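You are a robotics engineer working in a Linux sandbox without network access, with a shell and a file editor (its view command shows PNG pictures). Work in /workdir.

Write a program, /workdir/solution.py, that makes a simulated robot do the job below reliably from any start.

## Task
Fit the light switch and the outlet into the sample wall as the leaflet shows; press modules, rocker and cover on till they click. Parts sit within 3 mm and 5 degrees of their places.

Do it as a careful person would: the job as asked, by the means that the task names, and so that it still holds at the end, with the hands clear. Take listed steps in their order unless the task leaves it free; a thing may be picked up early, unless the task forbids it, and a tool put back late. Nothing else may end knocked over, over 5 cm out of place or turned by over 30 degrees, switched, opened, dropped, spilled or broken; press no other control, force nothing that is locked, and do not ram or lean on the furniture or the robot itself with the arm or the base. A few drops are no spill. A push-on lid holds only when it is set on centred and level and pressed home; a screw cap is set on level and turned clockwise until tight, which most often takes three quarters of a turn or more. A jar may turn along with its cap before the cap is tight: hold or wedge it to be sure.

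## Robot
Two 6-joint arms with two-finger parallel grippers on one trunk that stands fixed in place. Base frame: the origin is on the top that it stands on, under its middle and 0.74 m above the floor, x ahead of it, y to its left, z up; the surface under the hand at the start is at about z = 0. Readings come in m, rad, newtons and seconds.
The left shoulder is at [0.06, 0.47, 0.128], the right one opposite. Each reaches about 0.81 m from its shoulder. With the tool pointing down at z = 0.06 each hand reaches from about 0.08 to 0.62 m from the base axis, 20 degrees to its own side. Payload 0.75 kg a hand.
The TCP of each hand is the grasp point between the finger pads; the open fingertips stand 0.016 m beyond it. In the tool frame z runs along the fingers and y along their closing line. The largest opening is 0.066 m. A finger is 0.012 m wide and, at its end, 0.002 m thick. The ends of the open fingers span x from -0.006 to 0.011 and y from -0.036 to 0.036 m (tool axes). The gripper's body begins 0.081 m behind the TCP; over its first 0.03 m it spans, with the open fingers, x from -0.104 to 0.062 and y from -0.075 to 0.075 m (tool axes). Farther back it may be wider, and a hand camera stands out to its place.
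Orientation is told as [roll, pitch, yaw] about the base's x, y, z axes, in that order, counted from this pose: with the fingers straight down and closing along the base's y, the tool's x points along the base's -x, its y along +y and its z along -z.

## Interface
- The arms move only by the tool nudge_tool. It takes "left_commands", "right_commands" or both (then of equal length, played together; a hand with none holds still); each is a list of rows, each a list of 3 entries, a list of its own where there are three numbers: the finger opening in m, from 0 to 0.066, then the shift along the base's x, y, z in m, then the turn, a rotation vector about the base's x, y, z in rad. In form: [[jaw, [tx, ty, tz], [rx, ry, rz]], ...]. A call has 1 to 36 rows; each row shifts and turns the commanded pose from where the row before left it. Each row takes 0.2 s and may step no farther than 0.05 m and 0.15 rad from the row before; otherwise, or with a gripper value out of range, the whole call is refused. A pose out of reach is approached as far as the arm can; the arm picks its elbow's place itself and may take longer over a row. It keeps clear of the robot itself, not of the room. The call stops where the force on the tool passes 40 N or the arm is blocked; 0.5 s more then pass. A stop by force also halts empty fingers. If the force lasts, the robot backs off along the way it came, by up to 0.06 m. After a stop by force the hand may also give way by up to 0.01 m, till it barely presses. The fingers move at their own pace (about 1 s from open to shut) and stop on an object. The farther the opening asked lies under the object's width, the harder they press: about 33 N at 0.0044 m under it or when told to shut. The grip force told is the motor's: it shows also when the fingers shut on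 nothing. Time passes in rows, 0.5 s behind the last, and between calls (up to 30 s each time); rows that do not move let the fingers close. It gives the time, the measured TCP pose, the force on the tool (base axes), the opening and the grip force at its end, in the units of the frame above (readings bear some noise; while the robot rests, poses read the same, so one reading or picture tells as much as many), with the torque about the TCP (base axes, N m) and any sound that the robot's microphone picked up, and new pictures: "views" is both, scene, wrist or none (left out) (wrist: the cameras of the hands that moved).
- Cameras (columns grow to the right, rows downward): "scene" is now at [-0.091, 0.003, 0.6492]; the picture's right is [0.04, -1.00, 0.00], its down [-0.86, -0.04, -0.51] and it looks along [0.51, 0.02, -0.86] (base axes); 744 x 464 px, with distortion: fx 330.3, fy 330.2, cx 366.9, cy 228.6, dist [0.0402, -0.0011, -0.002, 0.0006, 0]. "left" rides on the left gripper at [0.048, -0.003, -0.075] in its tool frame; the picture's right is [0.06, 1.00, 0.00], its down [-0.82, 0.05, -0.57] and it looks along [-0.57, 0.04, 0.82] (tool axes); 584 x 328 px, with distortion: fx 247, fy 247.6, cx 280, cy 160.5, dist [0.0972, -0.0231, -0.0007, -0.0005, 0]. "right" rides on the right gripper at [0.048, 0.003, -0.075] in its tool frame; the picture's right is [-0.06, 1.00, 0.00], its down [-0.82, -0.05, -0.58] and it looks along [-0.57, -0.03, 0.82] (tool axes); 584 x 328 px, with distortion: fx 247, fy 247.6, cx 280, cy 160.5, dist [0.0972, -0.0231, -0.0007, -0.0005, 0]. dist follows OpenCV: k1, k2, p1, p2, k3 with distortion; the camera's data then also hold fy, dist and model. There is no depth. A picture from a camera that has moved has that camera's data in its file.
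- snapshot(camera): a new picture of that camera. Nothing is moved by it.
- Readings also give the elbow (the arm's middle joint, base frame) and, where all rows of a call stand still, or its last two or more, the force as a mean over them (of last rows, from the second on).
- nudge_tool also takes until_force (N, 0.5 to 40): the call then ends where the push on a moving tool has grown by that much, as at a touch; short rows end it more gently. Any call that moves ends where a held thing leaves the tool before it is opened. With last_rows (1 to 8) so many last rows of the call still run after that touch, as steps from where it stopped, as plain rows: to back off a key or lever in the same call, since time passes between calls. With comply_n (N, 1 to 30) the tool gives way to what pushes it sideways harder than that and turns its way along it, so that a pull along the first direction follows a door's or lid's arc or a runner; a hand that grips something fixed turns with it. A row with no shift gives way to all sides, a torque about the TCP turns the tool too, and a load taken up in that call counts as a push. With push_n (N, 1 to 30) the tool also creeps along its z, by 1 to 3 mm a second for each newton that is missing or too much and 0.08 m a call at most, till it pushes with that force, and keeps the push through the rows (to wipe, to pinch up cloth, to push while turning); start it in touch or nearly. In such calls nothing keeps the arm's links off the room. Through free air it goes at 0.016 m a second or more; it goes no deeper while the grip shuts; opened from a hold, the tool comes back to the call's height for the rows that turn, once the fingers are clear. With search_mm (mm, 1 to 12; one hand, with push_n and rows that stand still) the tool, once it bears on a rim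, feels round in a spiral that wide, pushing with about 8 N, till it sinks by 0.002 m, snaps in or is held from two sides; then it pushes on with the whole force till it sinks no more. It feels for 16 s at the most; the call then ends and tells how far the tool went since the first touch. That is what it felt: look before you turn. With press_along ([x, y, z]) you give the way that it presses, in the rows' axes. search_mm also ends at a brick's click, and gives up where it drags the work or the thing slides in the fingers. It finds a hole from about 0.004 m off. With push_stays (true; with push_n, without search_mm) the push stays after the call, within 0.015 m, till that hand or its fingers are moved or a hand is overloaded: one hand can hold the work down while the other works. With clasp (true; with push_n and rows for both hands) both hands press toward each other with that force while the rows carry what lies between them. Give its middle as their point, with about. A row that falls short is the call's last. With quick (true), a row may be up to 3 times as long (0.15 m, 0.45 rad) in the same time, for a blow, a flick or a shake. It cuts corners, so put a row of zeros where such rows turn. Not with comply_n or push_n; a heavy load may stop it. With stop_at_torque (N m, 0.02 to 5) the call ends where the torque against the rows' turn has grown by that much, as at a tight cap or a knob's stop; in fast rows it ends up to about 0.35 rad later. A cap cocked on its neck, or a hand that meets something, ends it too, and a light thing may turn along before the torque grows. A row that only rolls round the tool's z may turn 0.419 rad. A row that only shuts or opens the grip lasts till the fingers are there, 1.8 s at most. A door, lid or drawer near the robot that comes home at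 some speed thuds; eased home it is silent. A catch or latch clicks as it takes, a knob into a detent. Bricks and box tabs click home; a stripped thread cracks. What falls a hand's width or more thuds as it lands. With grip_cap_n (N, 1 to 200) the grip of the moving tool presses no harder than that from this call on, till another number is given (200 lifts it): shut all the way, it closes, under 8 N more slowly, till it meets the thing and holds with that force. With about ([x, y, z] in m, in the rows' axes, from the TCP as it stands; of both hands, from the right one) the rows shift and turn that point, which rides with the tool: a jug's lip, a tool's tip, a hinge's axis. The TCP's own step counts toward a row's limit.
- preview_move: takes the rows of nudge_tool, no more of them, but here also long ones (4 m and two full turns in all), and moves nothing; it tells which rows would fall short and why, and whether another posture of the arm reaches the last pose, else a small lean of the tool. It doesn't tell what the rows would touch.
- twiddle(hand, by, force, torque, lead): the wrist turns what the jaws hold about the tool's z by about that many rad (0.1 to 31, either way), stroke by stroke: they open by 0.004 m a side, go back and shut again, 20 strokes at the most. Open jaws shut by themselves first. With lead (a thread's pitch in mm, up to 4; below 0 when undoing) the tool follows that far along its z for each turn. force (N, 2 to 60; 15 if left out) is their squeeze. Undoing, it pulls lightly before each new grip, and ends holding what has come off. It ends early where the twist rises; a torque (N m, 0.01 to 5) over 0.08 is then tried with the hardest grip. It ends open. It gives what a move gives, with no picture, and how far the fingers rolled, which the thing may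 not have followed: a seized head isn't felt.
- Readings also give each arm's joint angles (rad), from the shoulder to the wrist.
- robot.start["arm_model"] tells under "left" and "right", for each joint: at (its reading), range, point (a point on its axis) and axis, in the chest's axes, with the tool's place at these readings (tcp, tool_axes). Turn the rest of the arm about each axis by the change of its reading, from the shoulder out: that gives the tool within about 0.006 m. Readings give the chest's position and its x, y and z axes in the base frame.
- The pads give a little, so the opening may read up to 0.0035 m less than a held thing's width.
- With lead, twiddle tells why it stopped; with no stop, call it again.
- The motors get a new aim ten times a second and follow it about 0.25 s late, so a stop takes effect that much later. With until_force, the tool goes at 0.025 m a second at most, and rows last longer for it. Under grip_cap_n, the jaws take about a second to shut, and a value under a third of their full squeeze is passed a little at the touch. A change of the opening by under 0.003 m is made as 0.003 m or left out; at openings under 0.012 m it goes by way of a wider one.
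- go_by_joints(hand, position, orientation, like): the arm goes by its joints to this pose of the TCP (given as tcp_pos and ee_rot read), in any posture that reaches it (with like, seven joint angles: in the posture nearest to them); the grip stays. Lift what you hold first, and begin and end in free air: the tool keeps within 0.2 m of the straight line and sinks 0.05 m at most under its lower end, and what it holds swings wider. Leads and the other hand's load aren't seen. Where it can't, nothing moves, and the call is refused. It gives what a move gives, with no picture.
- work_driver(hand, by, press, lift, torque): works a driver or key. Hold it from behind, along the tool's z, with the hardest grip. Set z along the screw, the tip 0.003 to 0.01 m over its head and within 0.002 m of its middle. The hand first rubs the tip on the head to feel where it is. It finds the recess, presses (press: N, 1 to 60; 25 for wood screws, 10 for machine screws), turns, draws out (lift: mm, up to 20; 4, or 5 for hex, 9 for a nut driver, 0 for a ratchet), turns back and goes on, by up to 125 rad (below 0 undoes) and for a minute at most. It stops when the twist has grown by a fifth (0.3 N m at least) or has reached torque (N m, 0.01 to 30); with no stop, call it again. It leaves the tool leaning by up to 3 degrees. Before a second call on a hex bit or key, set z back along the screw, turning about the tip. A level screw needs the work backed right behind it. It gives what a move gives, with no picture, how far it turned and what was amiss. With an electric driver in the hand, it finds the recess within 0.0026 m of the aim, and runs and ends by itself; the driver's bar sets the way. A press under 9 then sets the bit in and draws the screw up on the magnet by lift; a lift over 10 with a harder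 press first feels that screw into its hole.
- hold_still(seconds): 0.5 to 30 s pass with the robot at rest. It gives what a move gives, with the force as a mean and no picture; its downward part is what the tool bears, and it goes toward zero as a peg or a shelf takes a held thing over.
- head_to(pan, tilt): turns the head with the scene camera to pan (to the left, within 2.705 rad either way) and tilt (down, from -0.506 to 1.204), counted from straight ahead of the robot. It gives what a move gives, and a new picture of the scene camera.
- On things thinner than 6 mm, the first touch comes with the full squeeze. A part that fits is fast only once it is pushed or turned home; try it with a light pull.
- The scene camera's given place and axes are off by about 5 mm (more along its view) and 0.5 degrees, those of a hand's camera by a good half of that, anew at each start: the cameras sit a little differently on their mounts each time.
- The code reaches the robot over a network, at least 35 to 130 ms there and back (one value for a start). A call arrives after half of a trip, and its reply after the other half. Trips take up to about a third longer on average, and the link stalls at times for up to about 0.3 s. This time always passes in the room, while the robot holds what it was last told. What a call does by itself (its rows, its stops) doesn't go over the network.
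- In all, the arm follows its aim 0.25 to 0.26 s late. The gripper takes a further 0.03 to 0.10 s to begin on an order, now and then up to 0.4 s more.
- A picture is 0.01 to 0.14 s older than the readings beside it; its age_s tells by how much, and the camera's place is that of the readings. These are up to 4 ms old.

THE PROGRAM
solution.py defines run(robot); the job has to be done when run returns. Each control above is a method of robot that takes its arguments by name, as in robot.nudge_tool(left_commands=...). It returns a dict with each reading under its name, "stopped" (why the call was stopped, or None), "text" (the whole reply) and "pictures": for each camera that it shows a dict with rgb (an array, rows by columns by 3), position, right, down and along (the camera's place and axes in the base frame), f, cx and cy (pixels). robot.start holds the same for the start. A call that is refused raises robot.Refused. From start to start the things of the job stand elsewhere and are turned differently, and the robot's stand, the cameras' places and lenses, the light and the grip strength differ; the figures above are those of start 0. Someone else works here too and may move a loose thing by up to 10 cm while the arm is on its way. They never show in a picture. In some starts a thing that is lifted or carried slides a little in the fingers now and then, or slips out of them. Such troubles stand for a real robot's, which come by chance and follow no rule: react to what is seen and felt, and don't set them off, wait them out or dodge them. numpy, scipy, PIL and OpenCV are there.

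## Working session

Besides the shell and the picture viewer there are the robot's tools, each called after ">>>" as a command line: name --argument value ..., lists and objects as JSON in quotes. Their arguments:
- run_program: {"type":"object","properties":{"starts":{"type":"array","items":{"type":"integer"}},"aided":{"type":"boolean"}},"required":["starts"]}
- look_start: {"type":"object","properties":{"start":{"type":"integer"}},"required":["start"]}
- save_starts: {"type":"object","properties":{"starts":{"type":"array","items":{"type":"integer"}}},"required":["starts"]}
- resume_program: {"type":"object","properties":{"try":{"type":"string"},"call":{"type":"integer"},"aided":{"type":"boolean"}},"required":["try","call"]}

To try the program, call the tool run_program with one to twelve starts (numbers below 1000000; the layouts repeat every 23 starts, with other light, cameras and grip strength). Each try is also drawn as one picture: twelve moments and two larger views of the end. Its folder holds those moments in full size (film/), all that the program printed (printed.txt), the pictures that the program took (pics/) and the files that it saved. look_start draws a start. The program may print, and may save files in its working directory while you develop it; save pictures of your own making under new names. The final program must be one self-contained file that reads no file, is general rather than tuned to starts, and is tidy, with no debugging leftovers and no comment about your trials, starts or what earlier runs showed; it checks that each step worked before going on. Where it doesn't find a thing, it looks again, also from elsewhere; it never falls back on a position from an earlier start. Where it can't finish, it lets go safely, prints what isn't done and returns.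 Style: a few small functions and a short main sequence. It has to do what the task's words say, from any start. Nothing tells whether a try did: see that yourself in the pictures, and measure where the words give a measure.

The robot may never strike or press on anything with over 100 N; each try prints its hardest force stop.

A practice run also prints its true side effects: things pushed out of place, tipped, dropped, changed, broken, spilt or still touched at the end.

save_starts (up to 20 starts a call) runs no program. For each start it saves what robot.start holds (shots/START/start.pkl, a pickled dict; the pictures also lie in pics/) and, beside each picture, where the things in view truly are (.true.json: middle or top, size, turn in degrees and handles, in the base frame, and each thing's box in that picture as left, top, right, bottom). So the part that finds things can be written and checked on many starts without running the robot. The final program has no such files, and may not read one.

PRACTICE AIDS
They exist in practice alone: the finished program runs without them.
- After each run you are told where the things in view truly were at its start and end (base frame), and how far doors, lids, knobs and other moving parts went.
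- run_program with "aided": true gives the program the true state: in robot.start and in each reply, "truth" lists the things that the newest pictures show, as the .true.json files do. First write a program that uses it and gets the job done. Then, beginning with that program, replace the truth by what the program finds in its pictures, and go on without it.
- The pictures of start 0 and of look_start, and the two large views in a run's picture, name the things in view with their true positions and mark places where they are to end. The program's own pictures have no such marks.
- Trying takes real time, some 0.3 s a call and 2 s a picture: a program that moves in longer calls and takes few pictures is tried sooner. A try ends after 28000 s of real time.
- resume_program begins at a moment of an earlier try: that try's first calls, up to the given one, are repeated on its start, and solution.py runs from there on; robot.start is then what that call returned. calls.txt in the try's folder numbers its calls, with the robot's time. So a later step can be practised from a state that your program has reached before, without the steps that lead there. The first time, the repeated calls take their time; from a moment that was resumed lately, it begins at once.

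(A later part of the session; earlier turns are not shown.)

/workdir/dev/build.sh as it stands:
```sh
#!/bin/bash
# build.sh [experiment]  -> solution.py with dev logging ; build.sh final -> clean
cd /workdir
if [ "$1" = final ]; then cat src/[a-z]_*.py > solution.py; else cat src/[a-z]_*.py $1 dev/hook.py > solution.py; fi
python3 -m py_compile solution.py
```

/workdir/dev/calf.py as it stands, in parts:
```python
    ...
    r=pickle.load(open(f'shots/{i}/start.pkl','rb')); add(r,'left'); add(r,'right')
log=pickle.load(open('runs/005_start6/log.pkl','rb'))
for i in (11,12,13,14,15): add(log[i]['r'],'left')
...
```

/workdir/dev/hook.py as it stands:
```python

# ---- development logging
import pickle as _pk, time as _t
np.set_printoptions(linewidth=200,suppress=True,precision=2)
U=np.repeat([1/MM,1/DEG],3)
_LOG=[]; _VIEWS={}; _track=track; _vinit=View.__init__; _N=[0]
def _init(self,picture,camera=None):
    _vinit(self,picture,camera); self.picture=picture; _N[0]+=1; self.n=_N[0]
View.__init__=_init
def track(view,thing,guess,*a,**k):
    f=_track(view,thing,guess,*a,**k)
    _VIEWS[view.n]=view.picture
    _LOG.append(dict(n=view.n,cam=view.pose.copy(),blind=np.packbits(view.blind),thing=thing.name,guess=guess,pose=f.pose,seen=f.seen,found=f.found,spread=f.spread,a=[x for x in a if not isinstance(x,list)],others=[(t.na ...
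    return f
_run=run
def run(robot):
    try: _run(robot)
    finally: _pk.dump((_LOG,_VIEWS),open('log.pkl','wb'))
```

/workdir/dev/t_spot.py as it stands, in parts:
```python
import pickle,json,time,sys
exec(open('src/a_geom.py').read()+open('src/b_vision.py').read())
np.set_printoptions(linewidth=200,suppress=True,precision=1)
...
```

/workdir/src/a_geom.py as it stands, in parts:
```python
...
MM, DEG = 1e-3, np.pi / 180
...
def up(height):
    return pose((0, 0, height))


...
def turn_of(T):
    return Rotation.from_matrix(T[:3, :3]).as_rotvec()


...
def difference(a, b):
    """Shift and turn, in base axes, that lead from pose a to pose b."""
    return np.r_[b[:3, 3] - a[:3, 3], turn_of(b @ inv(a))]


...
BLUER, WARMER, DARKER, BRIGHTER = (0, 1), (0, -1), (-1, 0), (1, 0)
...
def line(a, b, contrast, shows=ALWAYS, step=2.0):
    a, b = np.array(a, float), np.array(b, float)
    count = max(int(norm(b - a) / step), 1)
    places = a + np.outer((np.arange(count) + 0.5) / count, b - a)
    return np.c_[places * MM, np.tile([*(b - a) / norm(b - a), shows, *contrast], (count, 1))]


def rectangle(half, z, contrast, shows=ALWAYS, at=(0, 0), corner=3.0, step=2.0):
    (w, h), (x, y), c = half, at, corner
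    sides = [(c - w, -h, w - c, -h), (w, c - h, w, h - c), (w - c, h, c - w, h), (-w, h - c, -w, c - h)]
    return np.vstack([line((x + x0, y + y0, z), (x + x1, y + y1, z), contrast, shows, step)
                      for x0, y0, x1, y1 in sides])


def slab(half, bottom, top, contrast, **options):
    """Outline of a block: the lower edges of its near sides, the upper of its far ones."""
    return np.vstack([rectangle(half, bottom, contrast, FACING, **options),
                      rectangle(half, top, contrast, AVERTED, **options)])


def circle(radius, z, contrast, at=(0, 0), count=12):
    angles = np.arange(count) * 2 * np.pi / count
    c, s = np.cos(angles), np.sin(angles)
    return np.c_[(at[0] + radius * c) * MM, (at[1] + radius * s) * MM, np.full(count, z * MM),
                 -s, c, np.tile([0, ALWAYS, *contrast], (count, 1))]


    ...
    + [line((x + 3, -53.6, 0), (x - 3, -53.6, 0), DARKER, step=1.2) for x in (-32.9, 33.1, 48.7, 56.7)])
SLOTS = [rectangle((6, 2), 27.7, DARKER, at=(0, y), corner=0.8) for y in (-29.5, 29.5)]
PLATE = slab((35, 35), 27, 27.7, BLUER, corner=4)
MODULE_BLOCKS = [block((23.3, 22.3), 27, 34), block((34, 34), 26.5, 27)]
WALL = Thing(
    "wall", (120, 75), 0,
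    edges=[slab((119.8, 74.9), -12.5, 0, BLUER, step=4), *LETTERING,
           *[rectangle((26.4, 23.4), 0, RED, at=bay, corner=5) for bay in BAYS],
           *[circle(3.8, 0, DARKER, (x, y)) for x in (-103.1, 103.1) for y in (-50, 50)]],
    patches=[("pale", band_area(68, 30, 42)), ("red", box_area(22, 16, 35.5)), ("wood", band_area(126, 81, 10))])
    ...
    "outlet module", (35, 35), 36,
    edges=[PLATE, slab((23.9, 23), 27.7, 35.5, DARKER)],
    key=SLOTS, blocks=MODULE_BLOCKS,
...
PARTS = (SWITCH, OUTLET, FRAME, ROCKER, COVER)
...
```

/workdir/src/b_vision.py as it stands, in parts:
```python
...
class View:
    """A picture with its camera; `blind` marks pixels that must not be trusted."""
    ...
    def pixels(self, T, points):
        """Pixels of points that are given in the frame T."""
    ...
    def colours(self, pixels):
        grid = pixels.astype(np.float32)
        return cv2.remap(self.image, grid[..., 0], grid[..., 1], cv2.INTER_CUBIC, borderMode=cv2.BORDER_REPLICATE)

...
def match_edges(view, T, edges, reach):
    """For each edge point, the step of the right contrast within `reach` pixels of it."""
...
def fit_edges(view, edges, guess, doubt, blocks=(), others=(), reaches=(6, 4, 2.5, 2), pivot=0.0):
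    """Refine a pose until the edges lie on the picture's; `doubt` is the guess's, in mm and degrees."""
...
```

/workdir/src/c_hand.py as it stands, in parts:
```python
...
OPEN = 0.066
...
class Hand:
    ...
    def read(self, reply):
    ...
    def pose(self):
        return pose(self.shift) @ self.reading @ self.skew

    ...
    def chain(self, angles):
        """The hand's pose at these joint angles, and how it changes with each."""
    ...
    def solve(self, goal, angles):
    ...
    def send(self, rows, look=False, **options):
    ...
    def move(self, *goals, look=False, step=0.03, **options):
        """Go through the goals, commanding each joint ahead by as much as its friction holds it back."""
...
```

View /workdir/dev/a.png

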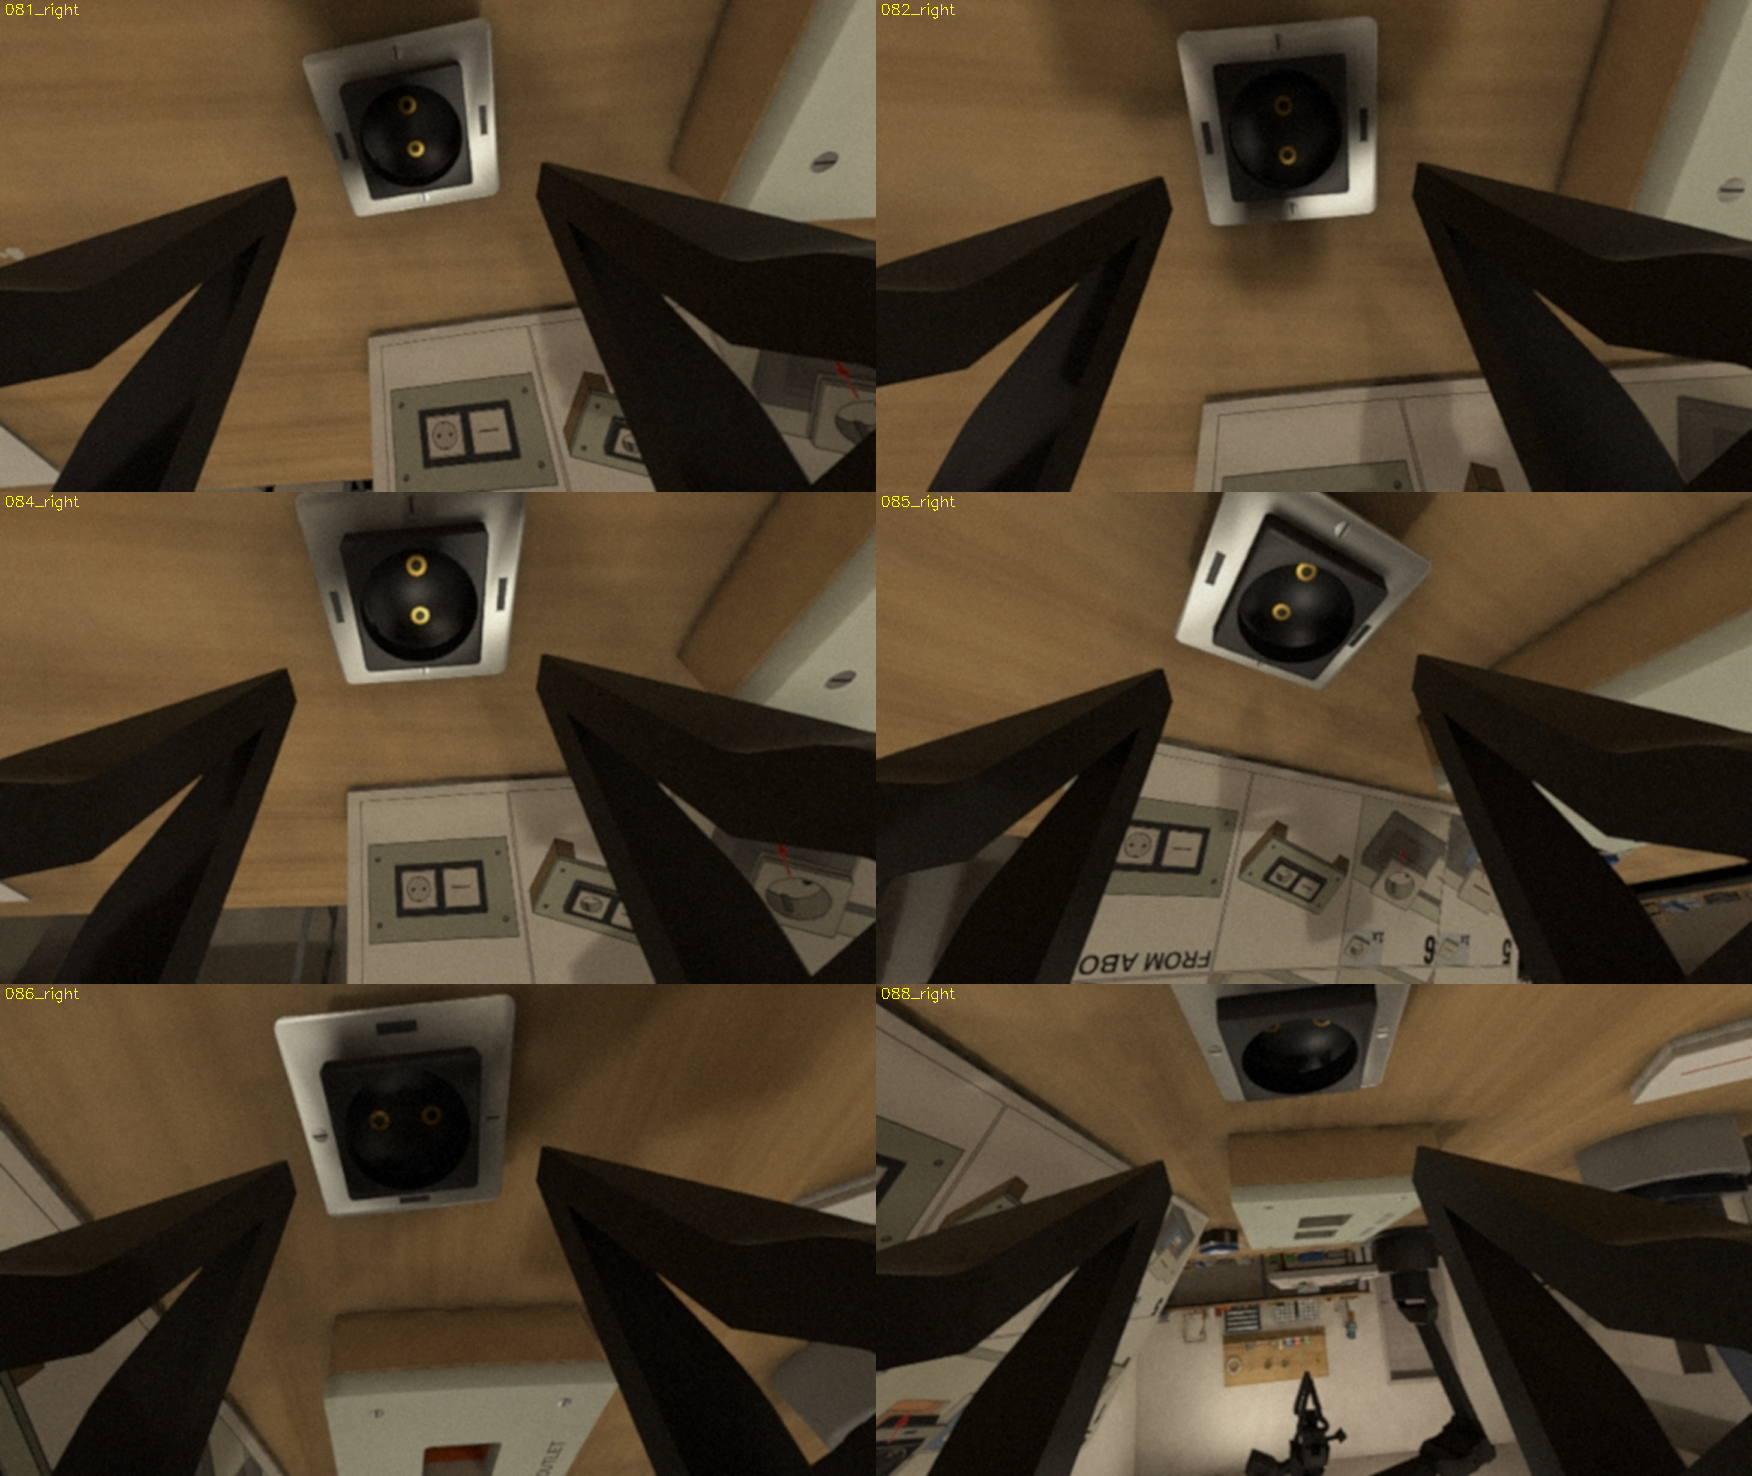

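```bash
cd /workdir && cat > dev/common.py <<'EOF'
import sys,pickle,glob,types,os,json
import numpy as np, cv2
_src=''.join(open(f).read() for f in sorted(glob.glob('/workdir/src/[a-z]_*.py')))
exec(compile(_src,'sol','exec'))
np.set_printoptions(linewidth=200,suppress=True,precision=2)
U=np.repeat([1/MM,1/DEG],3)
NAMES={t.name:t for t in (WALL,*PARTS)}
def load(run):
    d=glob.glob(f'/workdir/runs/{run}*')[0]
    return pickle.load(open(d+'/log.pkl','rb'))
def view_of(e,V):
    v=View(V[e['n']],e['cam'].copy()); v.blind=np.unpackbits(e['blind'])[:v.blind.size].reshape(v.blind.shape); return v
def draw(v,pic,fits,sc=2,blind=True):
    im=cv2.resize(pic['rgb'].astype(np.uint8)[...,::-1],None,fx=sc,fy=sc,interpolation=cv2.INTER_CUBIC)
    if blind:
        c,_=cv2.findContours(cv2.resize(v.blind,None,fx=sc,fy=sc,interpolation=cv2.INTER_NEAREST),cv2.RETR_LIST,cv2.CHAIN_APPROX_SIMPLE); cv2.drawContours(im,c,-1,(255,128,0),1)
    for edges,T,seen,found in fits:
        uv=(v.pixels(T,edges[:,:3])+.5)*sc-.5
        for i,u in enumerate(uv):
            if i<len(seen) and seen[i]: cv2.circle(im,tuple(np.round(u*4).astype(int)),4,(0,255,0) if found[i] else (0,0,255),-1,cv2.LINE_AA,2)
    return im
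def grid(ims,cols):
    H=max(i.shape[0] for i in ims);W=max(i.shape[1] for i in ims)
    ims=[np.pad(i,((0,H-i.shape[0]),(0,W-i.shape[1]),(0,0))) for i in ims]
    while len(ims)%cols: ims.append(ims[0]*0)
    return np.vstack([np.hstack(ims[j:j+cols]) for j in range(0,len(ims),cols)])
def rectify(v,T,z,half=45,res=0.1):
    g=np.arange(-half,half,res)*MM; X,Y=np.meshgrid(g,-g)
    return v.colours(v.pixels(T,np.stack([X,Y,X*0+z*MM],-1))).clip(0,255).astype(np.uint8)[...,::-1]
def bundle(model,d,views,Ts,blocks=(),rounds=3):
    from scipy.optimize import least_squares
    keys=list(d)
    for it in range(rounds):
        E=model(d); fits=[fit_edges(v,E,T,(10,10,10,5,5,5),blocks) for v,T in zip(views,Ts)]; Ts=[f.pose for f in fits]; M=[]
        for v,f in zip(views,fits):
            q,n,ok=match_edges(v,f.pose,E[f.seen],4 if it==0 else 2.5); M.append((np.flatnonzero(f.seen)[ok],q[ok],n[ok]))
        mv=lambda T,x:T@pose(x[:3]*1e-3,turn=x[3:6]*1e-2)
        def res(x):
            E=model(dict(zip(keys,x)))
            return np.concatenate([((v.pixels(mv(T,x[len(keys)+6*k:]),E[i,:3])-q)*n).sum(1) for k,(v,T,(i,q,n)) in enumerate(zip(views,Ts,M))]+[(x[:len(keys)]-list(d.values()))*0.05])
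        s=least_squares(res,np.r_[list(d.values()),np.zeros(6*len(views))],loss='cauchy',f_scale=0.3); d=dict(zip(keys,s.x))
        Ts=[mv(T,s.x[len(keys)+6*k:]) for k,T in enumerate(Ts)]
    print({k:round(float(v),2) for k,v in d.items()},np.median(abs(s.fun)),[round(f.share,2) for f in fits])
    return d,Ts,fits
def rect_n(half,z,contrast,shows=0,at=(0,0),corner=3.,n=12):
    (w,h),(x,y),c=half,at,corner
    return np.vstack([line((x+x0,y+y0,z),(x+x1,y+y1,z),contrast,shows,np.hypot(x1-x0,y1-y0)/(n+.01)) for x0,y0,x1,y1 in [(c-w,-h,w-c,-h),(w,c-h,w,h-c),(w-c,h,c-w,h),(-w,h-c,-w,c-h)]])
EOF
cat > dev/cal2.py <<'EOF'
from common import *
L,V=load('006'); es=L[-5:]
views=[view_of(e,V) for e in es]; Ts=[e['pose'] for e in es]
for e in es: print(e['pose'][:3,3]*1e3,turn_of(e['pose'])/DEG,e['found'].sum()/e['seen'].sum())
def model(d): return np.vstack([rect_n((35,35),27.7,BLUER,-1,corner=4,n=25),rect_n((35,35),d['zb'],BLUER,1,corner=4,n=25),rect_n((d['c'],d['cy']),d['zt'],DARKER,-1,n=18),rect_n((d['c'],d['cy']),27.7,DARKER,1,n=18),
  *[rect_n((d['sx'],d['sy']),27.7,DARKER,at=(0,s*d['y']),corner=.5,n=5) for s in(-1,1)],*[circle(d['r'],d['pz'],(0.7,-1),(s*d['px'],0)) for s in(-1,1)]])
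d,Ts,fits=bundle(model,dict(zb=27,c=24,cy=23,zt=35,sx=6,sy=2,y=29.5,r=3,pz=20,px=9.5),views[:4],Ts[:4],MODULE_BLOCKS[:1]*0)
for T in Ts: print(T[:3,3]*1e3,turn_of(T)/DEG)
cv2.imwrite('dev/a.png',grid([draw(v,V[e['n']],[(model(d),f.pose,f.seen,f.found)],3)[:560,550:1250] for v,e,f in zip(views,es,fits)],2))
EOF
PYTHONPATH=dev python3 dev/cal2.py
```

```text
Traceback (most recent call last):
  File "/workdir/dev/cal2.py", line 1, in <module>
    from common import *
  File "/workdir/dev/common.py", line 2, in <module>
    import numpy as np, cv2
ModuleNotFoundError: No module named 'cv2'
```

View /workdir/dev/a.png

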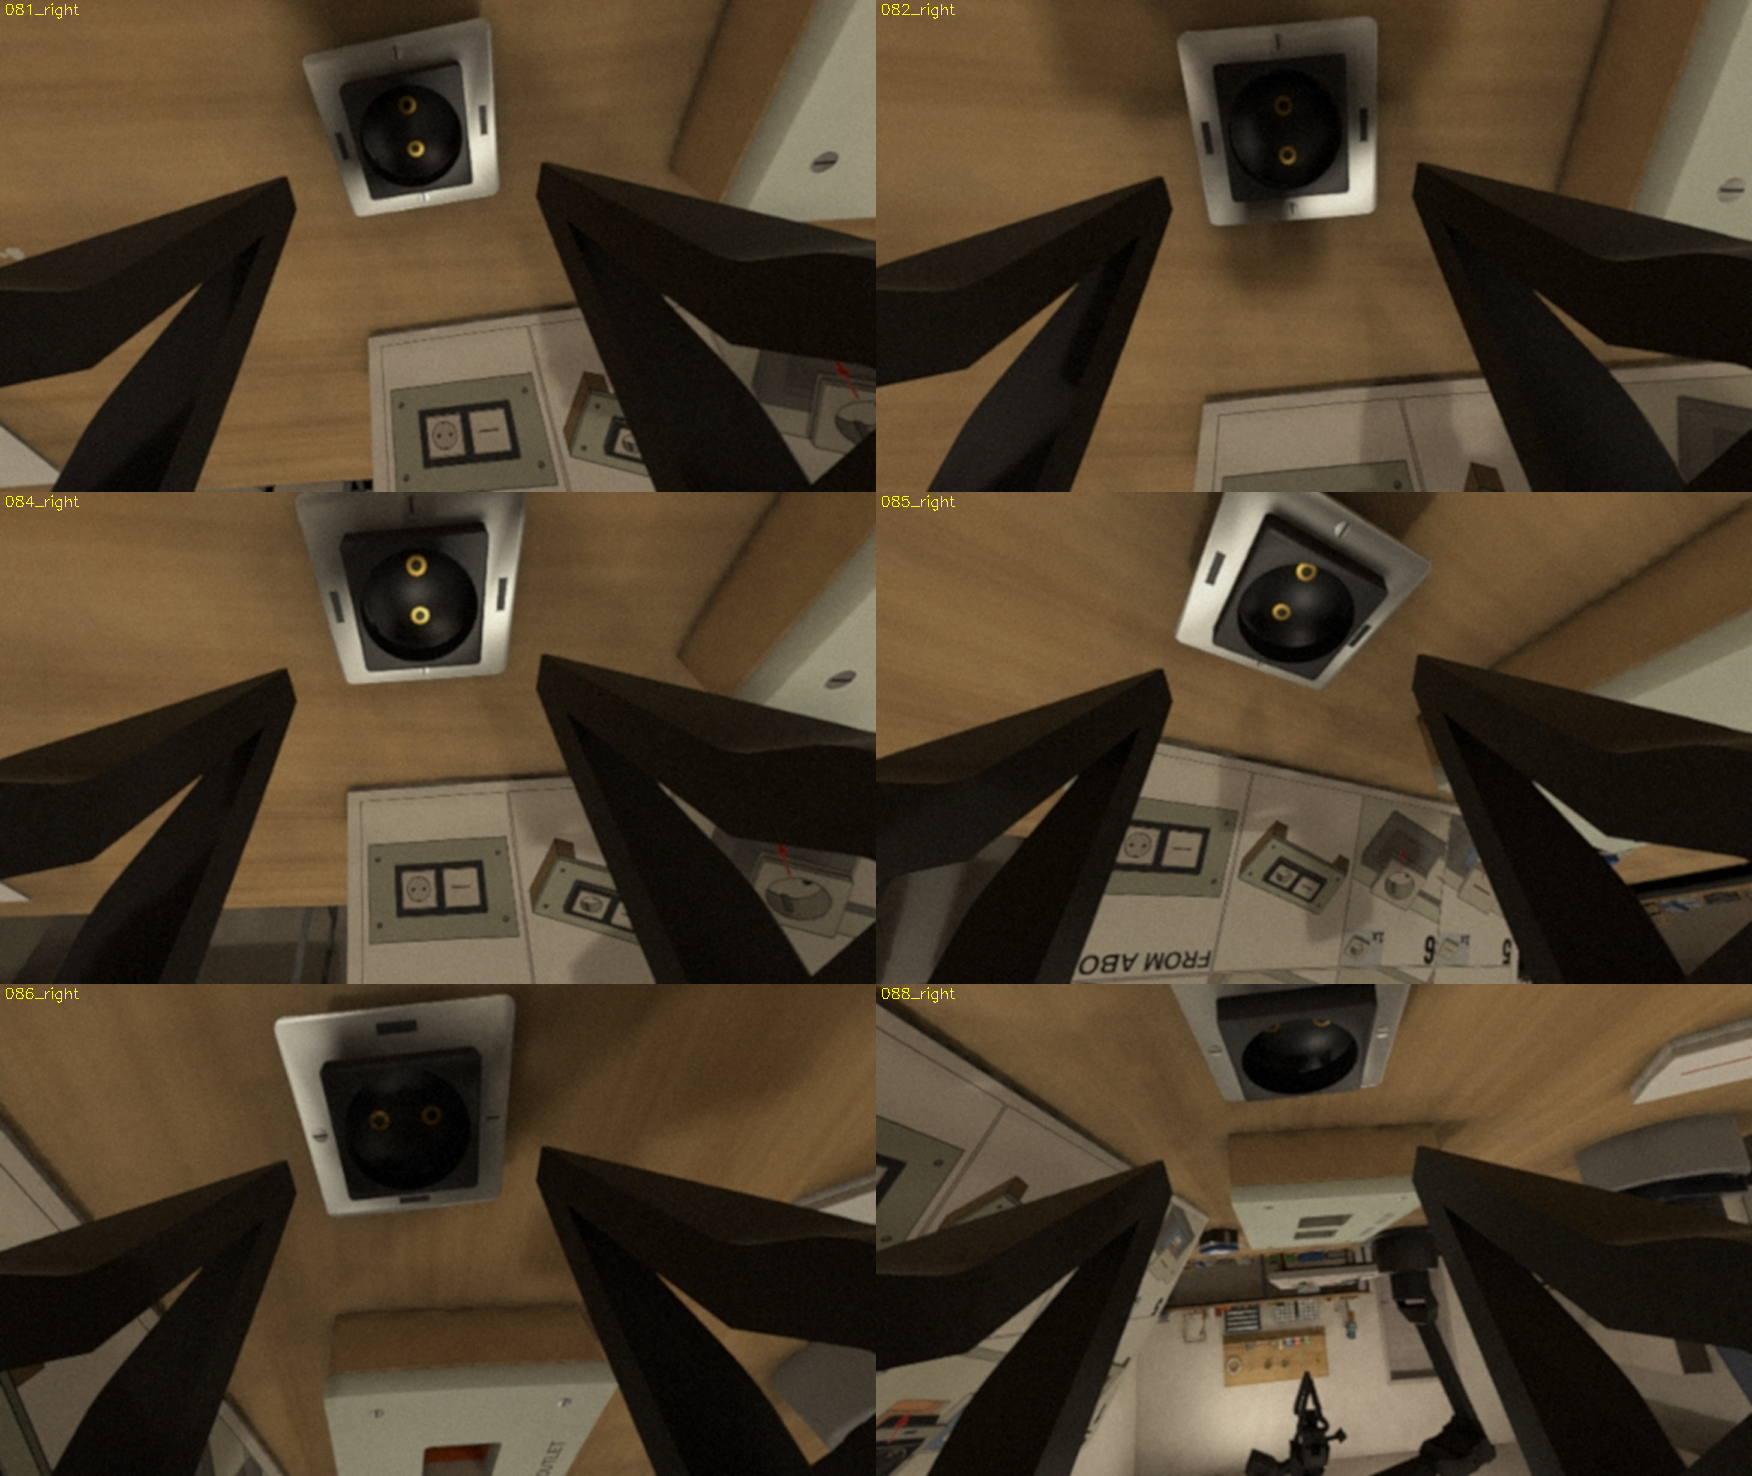

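```bash
cd /workdir && python3 dev/cal2.py
```

```text
[ 340.97 -192.52   -3.95] [-1.23 -0.15  7.22] 0.9166666666666666
[ 340.55 -188.04   -1.15] [-0.9  -1.07  7.14] 0.923469387755102
[ 341.15 -190.28   -0.28] [-1.8  -1.67  7.01] 0.8254716981132075
[ 345.05 -191.92   -2.42] [-1.63 -3.03  7.27] 0.9035087719298246
[ 336.39 -184.49    0.18] [-0.37  1.16  6.77] 0.2037037037037037
{'zb': 26.94, 'c': 24.01, 'cy': 22.96, 'zt': 35.08, 'sx': 5.95, 'sy': 1.41, 'y': 30.12, 'r': 3.56, 'pz': 19.8, 'px': 9.5} 0.11052927751740335 [np.float64(0.98), np.float64(0.93), np.float64(0.88), np.float64(0.97)]
[ 340.9  -192.61   -3.98] [-1.38  0.07  7.19]
[ 340.3  -187.95   -0.81] [-0.73 -0.63  7.21]
[ 341.   -190.48    0.06] [-2.   -1.52  6.86]
[ 345.19 -191.89   -2.44] [-1.63 -3.36  7.26]
```

```bash
cd /workdir && python3 - <<'EOF'
import re
p='src/a_geom.py'; s=open(p).read()
s=s.replace("SLOTS = [rectangle((6, 2), 27.7, DARKER, at=(0, y), corner=0.8) for y in (-29.5, 29.5)]","SLOTS = [rectangle((6, 1.4), 27.7, DARKER, at=(0, y), corner=0.5) for y in (-30.1, 30.1)]")
s=s.replace("slab((23.9, 23), 27.7, 35.5, DARKER)","slab((24, 23), 27.7, 35.1, DARKER)")
open(p,'w').write(s)
EOF
cat > dev/exp2.py <<'EOF'

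def run(robot):
    hands={s:Hand(robot,s) for s in ('left','right')}
    hands['right'].move(pose((0.3,-0.4,0.24)))
    h=hands['left']; h.learn_friction=lambda start,aim,lead: setattr(h,'lead',lead)
    G=pose((0.3,0.05,0.13))
    h.move(up(0.04)@G@pose((0.01,0.01,0),0.05),G)
    a0=h.angles; r0=h.reading
    for t in (0.5,0.5,0.5,1,1,2,4,8,16):
        h.read(robot.hold_still(seconds=t)); print('hold',t,(h.angles-a0)*1e3,difference(r0,h.reading)*U)
    rng=np.random.default_rng(0)
    for k in range(4):
        g=G@pose(rng.uniform(-1,1,3)*0.004,turn=rng.uniform(-1,1,3)*0.02) if k else G
        for it in range(4):
            q=h.solve(g,h.angles); down=h.solve(up(-0.001)@g,q)-q
            sign=np.where(np.isin(np.arange(6),(1,2,4)),np.sign(down),1)
            via=h.chain(q-8*down*np.isin(np.arange(6),(1,2,4))-sign*0.008)[0]
            t0=h.reply['clock']
            h.move(via,g); print(k,it,difference(h.reading,g)*U,(q-h.angles)*1e3,round(h.reply['clock']-t0,1))
        g2=up(-0.004)@g
        h.move(g2); print('   down',difference(h.reading,g2)*U,down*1e3)
        g2=up(-0.02)@g
        h.move(g2); print('   down',difference(h.reading,g2)*U,h.reply['left_force'])
EOF
dev/build.sh dev/exp2.py
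```

```text
(no output)
```

>>> run_program --starts '[8,0]'

```text
start 8: the program ran to its end; ended at 70 s after 35 calls; force stops 0; side effects: none; picture: runs/007_start8/film.png
truly, at the start (base frame, m): double frame middle [0.216, 0.288, 0.005], turned 93.0 degrees; switch module middle [0.434, 0.293, 0.018], turned 51.0 degrees; outlet module middle [0.335, -0.198, 0.018], turned -173.0 degrees; switch rocker middle [0.099, -0.134, 0.005], turned 28.0 degrees; outlet cover middle [0.204, -0.326, 0.01], turned -110.0 degrees; switch and outlet leaflet middle [0.553, -0.02, 0.133], turned -82.0 degrees
truly, at the end (base frame, m): double frame middle [0.216, 0.288, 0.005], turned 93.0 degrees; switch module middle [0.434, 0.293, 0.018], turned 51.0 degrees; outlet module middle [0.335, -0.198, 0.018], turned -173.0 degrees; switch rocker middle [0.099, -0.134, 0.005], turned 28.0 degrees; outlet cover middle [0.204, -0.326, 0.01], turned -110.0 degrees; switch and outlet leaflet middle [0.553, -0.02, 0.133], turned -82.0 degrees; new cartridge middle [0.25, -0.54, 0.032], turned -90.0 degrees
 -3.73 -2.51] [-0.3   0.11 -1.    0.   -0.   -0.17]
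hold 1 [ 0.58  0.73  3.17 -0.04 -3.95 -4.38] [-0.2  -0.18 -1.3   0.   -0.   -0.29]
hold 1 [ 1.07  1.65  2.69 -1.05 -2.66 -3.78] [-0.3  -0.05 -1.6   0.11 -0.   -0.29]
hold 2 [ 0.61  1.94  4.22  0.68 -3.47 -4.4 ] [-0.53  0.05 -2.19  0.12  0.11 -0.29]
hold 4 [ 1.56  2.93  4.64 -0.33 -3.14 -3.35] [-0.83  0.08 -2.79  0.23  0.11 -0.29]
hold 8 [ 1.47  3.08  8.42  0.01 -5.72 -4.44] [-1.04  0.4  -3.99  0.29  0.17 -0.34]
hold 16 [ 3.94  5.47  9.6  -2.01 -5.83 -3.73] [-1.84  0.27 -5.48  0.52  0.17 -0.46]
0 0 [ 0.85  2.93 -3.15  1.03 -0.57 -0.69] [  3.28   1.91   7.12 -17.67   1.64  -7.39] 1.2
0 1 [-0.63 -1.08 -3.29 -0.23  0.12  0.29] [  0.56   1.31   8.9    3.77 -12.64   5.27] 1.2
0 2 [ 0.03 -0.88  0.29  0.34 -0.11 -0.4 ] [  2.98   6.48 -11.54  -4.75   9.26  -3.58] 1.1
0 3 [-0.85 -0.39 -0.29 -0.29  0.17  0.11] [-0.37 -2.64  5.28  5.13 -5.45  1.21] 1.2
   down [ 0.75  1.04 -0.31  0.17 -0.17  0.11] [-0.    0.33  2.81  0.   -3.14 -0.  ]
   down [-3.04 -3.78  1.34 -0.4   0.51 -0.4 ] [1.0, -1.3, 2.7]
1 0 [ 3.48  3.89 -0.97  0.39 -0.36  0.53] [-6.32 -3.86  9.23 -8.92 -2.75  3.72] 1.4
1 1 [ 0.57 -0.78  3.54 -0.41 -0.31 -0.03] [ 0.27 -5.04 -3.71 -1.02 -0.16 -0.14] 1.2
1 2 [-0.94  0.2  -0.93  0.27  0.1  -0.04] [ 1.85  1.94 -0.08 -0.93  3.09  1.34] 1.2
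1 3 [ 1.4   0.25  0.06  0.1  -0.07  0.08] [-1.86  2.57 -4.45 -2.04  2.76 -0.23] 1.1
   down [-4.08 -1.95 -1.58 -0.03  0.61 -0.38] [-0.    0.38  2.74  0.01 -3.12 -0.07]
   down [ 4.67  2.    0.44 -0.01 -0.3   0.31] [0.3, 1.3, 2.1]
2 0 [-0.24  2.01 -0.02  0.19 -0.07  0.18] [-0.5  -5.57  9.19 -2.69 -1.47  2.86] 1.4
2 1 [ 0.66 -0.73  0.48 -0.5  -0.06 -0.32] [-1.86 -3.13  3.37  3.33 -8.3  -7.79] 1.3
2 2 [-2.08 -0.6  -0.4   0.42  0.1  -0.11] [ 5.32  4.07 -5.19 -2.23  8.25  3.65] 1.1
2 3 [-0.21 -1.74 -1.03 -0.05 -0.18  0.07] [ 3.18  3.81 -2.88 -2.24 -3.24  4.57] 1.2
   down [-1.71 -1.48 -0.07 -0.2   0.57  0.07] [-0.    0.29  2.86  0.   -3.15 -0.01]
   down [ 2.49  1.13 -0.53  0.18 -0.19 -0.05] [0.5, -1.0, 3.1]
3 0 [-1.17  0.56  1.05 -0.05 -0.2  -0.02] [ 2.54 -6.79  7.54 -2.49 -3.39  2.22] 1.4
3 1 [ 1.35  0.5   3.65 -0.23 -0.26  0.21] [-2.11 -4.98 -4.12 -1.82  3.38  1.73] 1.2
3 2 [-1.53  0.14 -2.63  0.17  0.03 -0.2 ] [ 3.02 -0.33  9.3  -1.08 -6.08 -0.51] 1.1
3 3 [ 1.47  0.06  1.07 -0.06  0.03 -0.02] [-3.07  2.   -6.83  0.96  4.34 -3.48] 1.2
   down [-1.93 -1.09 -0.73  0.06  0.03 -0.2 ] [-0.    0.27  2.89  0.   -3.17 -0.06]
   down [ 2.54  1.52 -1.32 -0.05  0.15  0.49] [0.7, -1.0, 2.6]

start 0: the program ran to its end; ended at 72 s after 35 calls; force stops 0; side effects: none; picture: runs/007_start0/film.png
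truly, at the start (base frame, m): double frame middle [0.261, 0.357, 0.005], turned 56.0 degrees; switch module middle [0.146, -0.022, 0.018], turned 29.0 degrees; outlet module middle [0.285, -0.143, 0.018], turned -24.0 degrees; switch rocker middle [0.232, -0.34, 0.005], turned 104.0 degrees; outlet cover middle [0.117, -0.182, 0.01], turned 71.0 degrees; switch and outlet leaflet middle [0.566, 0.011, 0.133], turned -86.0 degrees; new cartridge middle [0.25, -0.54, 0.032], turned -90.0 degrees
truly, at the end (base frame, m): double frame middle [0.261, 0.357, 0.005], turned 56.0 degrees; switch module middle [0.146, -0.022, 0.018], turned 29.0 degrees; outlet module middle [0.285, -0.143, 0.018], turned -24.0 degrees; switch rocker middle [0.232, -0.34, 0.005], turned 104.0 degrees; outlet cover middle [0.117, -0.182, 0.01], turned 71.0 degrees; switch and outlet leaflet middle [0.566, 0.011, 0.133], turned -86.0 degrees; new cartridge middle [0.25, -0.54, 0.032], turned -90.0 degrees
 -0.12 -0.06]
hold 1 [ 1.96  0.84  5.35 -1.03 -4.47 -0.91] [-0.8  -0.06 -2.    0.11 -0.   -0.17]
hold 1 [ 2.35  1.42  5.42 -1.53 -4.25 -0.47] [-0.9  -0.04 -2.3   0.17 -0.   -0.17]
hold 2 [ 2.42  0.94  6.54 -1.53 -4.89 -0.39] [-1.    0.06 -2.4   0.17 -0.   -0.17]
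hold 4 [ 4.3   1.69  6.34 -3.4  -4.21  1.67] [-1.48 -0.11 -2.7   0.29 -0.06 -0.17]
hold 8 [ 4.94  3.97  5.33 -2.7  -2.76  0.23] [-1.91 -0.27 -3.49  0.4   0.05 -0.29]
hold 16 [ 6.32  4.17  8.03 -3.2  -4.79  0.69] [-2.51 -0.35 -4.39  0.46  0.05 -0.34]
0 0 [-0.64  2.88 -5.32  0.8  -0.22 -0.8 ] [  2.81  -0.65  18.7  -10.42  -7.84 -10.5 ] 1.3
0 1 [ 0.55 -1.14  2.49 -0.11 -0.17  0.17] [  0.9    1.31 -10.49  -1.58   5.94   4.05] 1.3
0 2 [-1.8   1.09 -4.    0.    0.    0.11] [  2.05  -6.12  23.33   0.   -17.21   4.04] 1.3
0 3 [ 0.65  0.06  2.91 -0.11  0.17  0.11] [-2.83 -0.11 -9.52  3.61  9.41 -1.16] 1.2
   down [-1.37 -1.15  0.89  0.11 -0.11 -0.29] [ 0.    0.32  2.82  0.   -3.14 -0.  ]
   down [-1.51 -1.52 -1.27  0.    0.4   0.23] [0.0, -0.8, 3.3]
1 0 [ 3.95 -1.1   1.55 -0.12 -0.25 -0.09] [ -4.69   7.42 -17.31  -2.62   5.95  -5.87] 1.3
1 1 [ 0.63 -0.81 -2.85  0.22 -0.19  0.02] [ 1.84  6.27 -0.79 -4.79 -3.93  2.52] 1.2
1 2 [-0.83  4.01 -0.43 -0.01  0.04  0.14] [ -3.05 -14.87  25.73   0.75 -10.71  -0.95] 1.3
1 3 [-0.97 -1.53  6.05 -0.3  -0.2  -0.26] [  3.44  -4.23 -13.42  -0.3   11.47  -0.81] 1.4
   down [ 0.93  3.3  -3.52  0.67  0.22  0.13] [ 0.    0.37  2.75  0.01 -3.12 -0.07]
   down [-2.93 -4.78  0.   -0.42  0.43 -0.09] [0.0, -1.5, 2.6]
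2 0 [ 2.77  2.56 -0.55 -0.11 -0.47 -0.1 ] [ -4.8   -7.97  14.67  -6.26 -12.4   -6.19] 1.4
2 1 [ 1.01 -0.28  6.3  -0.21  0.11  0.07] [ -3.04  -0.98 -19.46   3.45  18.21  -2.05] 1.3
2 2 [-0.81  0.42 -3.83  0.18 -0.19  0.07] [  2.91  -1.15  14.61  -4.35 -12.38   4.32] 1.2
2 3 [-0.81  0.52 -1.39  0.19  0.21  0.07] [0.21 1.03 3.1  1.55 0.66 1.28] 1.3
   down [ 0.66 -0.47 -0.22 -0.21 -0.06 -0.04] [ 0.    0.29  2.87  0.   -3.16 -0.01]
   down [-2.01 -1.51 -1.13  0.07 -0.18  0.07] [0.5, -1.2, 2.8]
3 0 [ 2.3   4.3   1.79  0.06  0.32 -0.08] [-10.33  -7.38   6.22   4.32   5.06 -11.98] 1.4
3 1 [-0.22 -2.6   2.74 -0.34 -0.37 -0.13] [  4.23   0.52 -10.14  -2.52   1.15   2.1 ] 1.3
3 2 [-3.04 -0.95 -2.9   0.23  0.43 -0.2 ] [4.38 4.15 3.02 4.43 0.14 0.62] 1.2
3 3 [ 1.83  0.74 -1.75  0.23 -0.2  -0.03] [-1.78  3.12  0.6  -5.03 -1.97 -1.99] 1.2
   down [-2.33 -1.12  1.5  -0.34  0.43  0.09] [ 0.    0.27  2.9   0.   -3.17 -0.06]
   down [ 2.88 -0.04  1.04 -0.05 -0.37 -0.02] [-0.3, -0.2, 2.6]
```

```bash
cd /workdir && head -12 runs/007_start0/printed.txt; cat > dev/exp2.py <<'EOF'

def run(robot):
    hands={s:Hand(robot,s) for s in ('left','right')}
    hands['right'].move(pose((0.3,-0.4,0.24)))
    h=hands['left']
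    G=pose((0.3,0.05,0.15))
    h.move(up(0.04)@G@pose((0.01,0.01,0),0.05),G)
    r0=h.reading; a0=h.angles; cmd=np.zeros(3)
    def go(tag,*steps):
        nonlocal cmd
        rows=[[OPEN,[float(x)*1e-3 for x in s],[0,0,0]] for s in steps]; cmd=cmd+np.sum(steps,0)
        t0=h.reply['clock']; h.send(rows); print(tag,cmd,difference(r0,h.reading)*U,(h.angles-a0)*1e3,round(h.reply['clock']-t0,2))
    Z=np.array([0,0,1.]);O=0*Z
    for k in range(3): go('fast',20*Z,-20*Z)
    for d in (3,-3,-3,3,0): go('fast',20*Z,(d-20)*Z)
    for k in range(3): go('slow',10*Z,10*Z,O,*[-4*Z]*5)
    for d in (3,-3,-3,3,0): go('slow',10*Z,(10+d)*Z,O,*[-4*Z]*5)
    for k in range(3): go('still',O)
    for k in range(8): go('step',-1*Z)
    for k in range(14): go('step',1.5*Z)
    for k in range(3): go('still',O)
EOF
dev/build.sh dev/exp2.py
```

```text
hold 0.5 [ 2.28 -0.76  4.59 -1.73 -4.83  1.47] [-0.67 -0.3  -1.01 -0.   -0.11 -0.06]
hold 0.5 [ 2.87  0.44  3.32 -2.74 -3.04  2.16] [-0.77 -0.27 -1.21  0.11 -0.12 -0.06]
hold 0.5 [ 3.05  0.32  4.18 -2.74 -3.78  2.35] [-0.87 -0.27 -1.41  0.11 -0.12 -0.06]
hold 1 [ 1.96  0.84  5.35 -1.03 -4.47 -0.91] [-0.8  -0.06 -2.    0.11 -0.   -0.17]
hold 1 [ 2.35  1.42  5.42 -1.53 -4.25 -0.47] [-0.9  -0.04 -2.3   0.17 -0.   -0.17]
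hold 2 [ 2.42  0.94  6.54 -1.53 -4.89 -0.39] [-1.    0.06 -2.4   0.17 -0.   -0.17]
hold 4 [ 4.3   1.69  6.34 -3.4  -4.21  1.67] [-1.48 -0.11 -2.7   0.29 -0.06 -0.17]
hold 8 [ 4.94  3.97  5.33 -2.7  -2.76  0.23] [-1.91 -0.27 -3.49  0.4   0.05 -0.29]
hold 16 [ 6.32  4.17  8.03 -3.2  -4.79  0.69] [-2.51 -0.35 -4.39  0.46  0.05 -0.34]
0 0 [-0.64  2.88 -5.32  0.8  -0.22 -0.8 ] [  2.81  -0.65  18.7  -10.42  -7.84 -10.5 ] 1.3
0 1 [ 0.55 -1.14  2.49 -0.11 -0.17  0.17] [  0.9    1.31 -10.49  -1.58   5.94   4.05] 1.3
0 2 [-1.8   1.09 -4.    0.    0.    0.11] [  2.05  -6.12  23.33   0.   -17.21   4.04] 1.3
```

>>> run_program --starts '[0]'

```text
start 0: the program ran to its end; ended at 53 s after 46 calls; force stops 0; side effects: none; picture: runs/008_start0/film.png
truly, at the start (base frame, m): double frame middle [0.261, 0.357, 0.005], turned 56.0 degrees; switch module middle [0.146, -0.022, 0.018], turned 29.0 degrees; outlet module middle [0.285, -0.143, 0.018], turned -24.0 degrees; switch rocker middle [0.232, -0.34, 0.005], turned 104.0 degrees; outlet cover middle [0.117, -0.182, 0.01], turned 71.0 degrees; switch and outlet leaflet middle [0.566, 0.011, 0.133], turned -86.0 degrees; new cartridge middle [0.25, -0.54, 0.032], turned -90.0 degrees
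truly, at the end (base frame, m): double frame middle [0.261, 0.357, 0.005], turned 56.0 degrees; switch module middle [0.146, -0.022, 0.018], turned 29.0 degrees; outlet module middle [0.285, -0.143, 0.018], turned -24.0 degrees; switch rocker middle [0.232, -0.34, 0.005], turned 104.0 degrees; outlet cover middle [0.117, -0.182, 0.01], turned 71.0 degrees; new cartridge middle [0.25, -0.54, 0.032], turned -90.0 degrees; switch and outlet leaflet middle [0.566, 0.011, 0.133], turned -86.0 degrees
0.99 -3.76] 0.9
step [ 0.  0. -2.] [-2.3  -2.96 -2.3  -0.    0.   -0.57] [ 7.22  6.07 -2.17 -0.03 -3.92 -2.75] 0.9
step [ 0.  0. -3.] [-2.73 -2.52 -4.39  0.12  0.11 -0.63] [ 7.24  6.39  4.33  0.66 -8.   -3.73] 0.8
step [ 0.  0. -4.] [-2.4  -2.65 -5.3  -0.   -0.   -0.63] [  7.1    5.3    9.08  -0.04 -14.41  -3.8 ] 0.8
step [ 0.  0. -5.] [-2.3  -2.85 -5.5  -0.   -0.   -0.63] [  7.12   6.23   8.25  -0.04 -14.5   -3.77] 0.9
step [ 0.  0. -6.] [-2.3  -2.85 -5.7  -0.   -0.   -0.63] [  7.12   6.26   8.85  -0.04 -15.14  -3.77] 0.8
step [ 0.  0. -7.] [-2.6  -2.55 -7.6  -0.   -0.   -0.63] [  7.35   5.01  17.23  -0.04 -22.26  -3.49] 0.9
step [ 0.  0. -8.] [-2.3  -3.18 -8.6  -0.11  0.   -0.63] [  7.01   6.51  18.11   0.98 -26.37  -3.86] 0.8
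step [ 0.   0.  -6.5] [-2.93 -2.52 -9.49  0.12  0.11 -0.63] [  7.6    7.    20.35   0.66 -24.64  -3.26] 0.9
step [ 0.  0. -5.] [-3.23 -2.   -9.49  0.17  0.11 -0.63] [  7.83   5.38  23.     0.16 -24.79  -3.  ] 0.8
step [ 0.   0.  -3.5] [-3.67 -1.01 -9.28  0.52  0.28 -0.63] [  7.83   6.74  20.19  -0.32 -16.66  -3.04] 0.8
step [ 0.  0. -2.] [-3.9  -0.58 -9.17  0.63  0.39 -0.63] [  7.49   7.12  19.27   0.37 -13.39  -3.45] 0.9
step [ 0.   0.  -0.5] [-4.13 -0.07 -8.46  0.69  0.51 -0.63] [ 6.84  6.35 18.22  1.57 -9.69 -4.2 ] 0.8
step [0. 0. 1.] [-4.03 -0.03 -7.36  0.81  0.51 -0.63] [ 7.08  7.67 12.43  0.55 -3.5  -3.96] 0.8
step [0.  0.  2.5] [-3.6  -0.58 -3.77  0.63  0.39 -0.63] [ 6.95  6.69  1.97  0.36  4.35 -4.11] 0.9
step [0. 0. 4.] [-4.03 -0.35 -2.86  0.75  0.51 -0.63] [ 7.18  7.25 -1.92  1.07 10.41 -3.96] 0.8
step [0.  0.  5.5] [-3.9  -0.55 -0.76  0.75  0.39 -0.63] [ 7.91  7.06 -8.61 -0.63 16.28 -3.21] 0.8
step [0. 0. 7.] [-3.5  -0.68  0.93  0.63  0.39 -0.63] [  6.88   6.64 -13.63   0.36  19.99  -4.29] 0.9
step [0.  0.  8.5] [-3.4  -0.98  1.63  0.63  0.39 -0.63] [  7.01   7.84 -17.91   0.36  23.07  -4.18] 0.8
step [ 0.  0. 10.] [-3.19 -1.21  3.53  0.52  0.34 -0.63] [  6.79   7.   -22.91   0.52  26.68  -4.42] 1.0
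step [ 0.   0.  11.5] [-3.4  -0.67  3.73  0.69  0.39 -0.57] [  6.9    7.34 -24.08  -0.12  30.61  -3.34] 0.8
step [ 0.  0. 13.] [-3.63 -0.33  3.84  0.81  0.51 -0.63] [  6.67   8.09 -25.6    0.55  34.1   -4.61] 0.9
still [ 0.  0. 13.] [-3.53 -0.43  4.04  0.81  0.51 -0.63] [  6.6    8.64 -27.15   0.54  35.11  -4.69] 0.8
still [ 0.  0. 13.] [-3.53 -0.47  4.14  0.69  0.51 -0.63] [  6.18   7.23 -25.23   1.55  32.87  -5.1 ] 0.8
still [ 0.  0. 13.] [-3.53 -0.47  4.24  0.69  0.51 -0.63] [  6.18   7.22 -25.55   1.55  33.2   -5.1 ] 0.9
```

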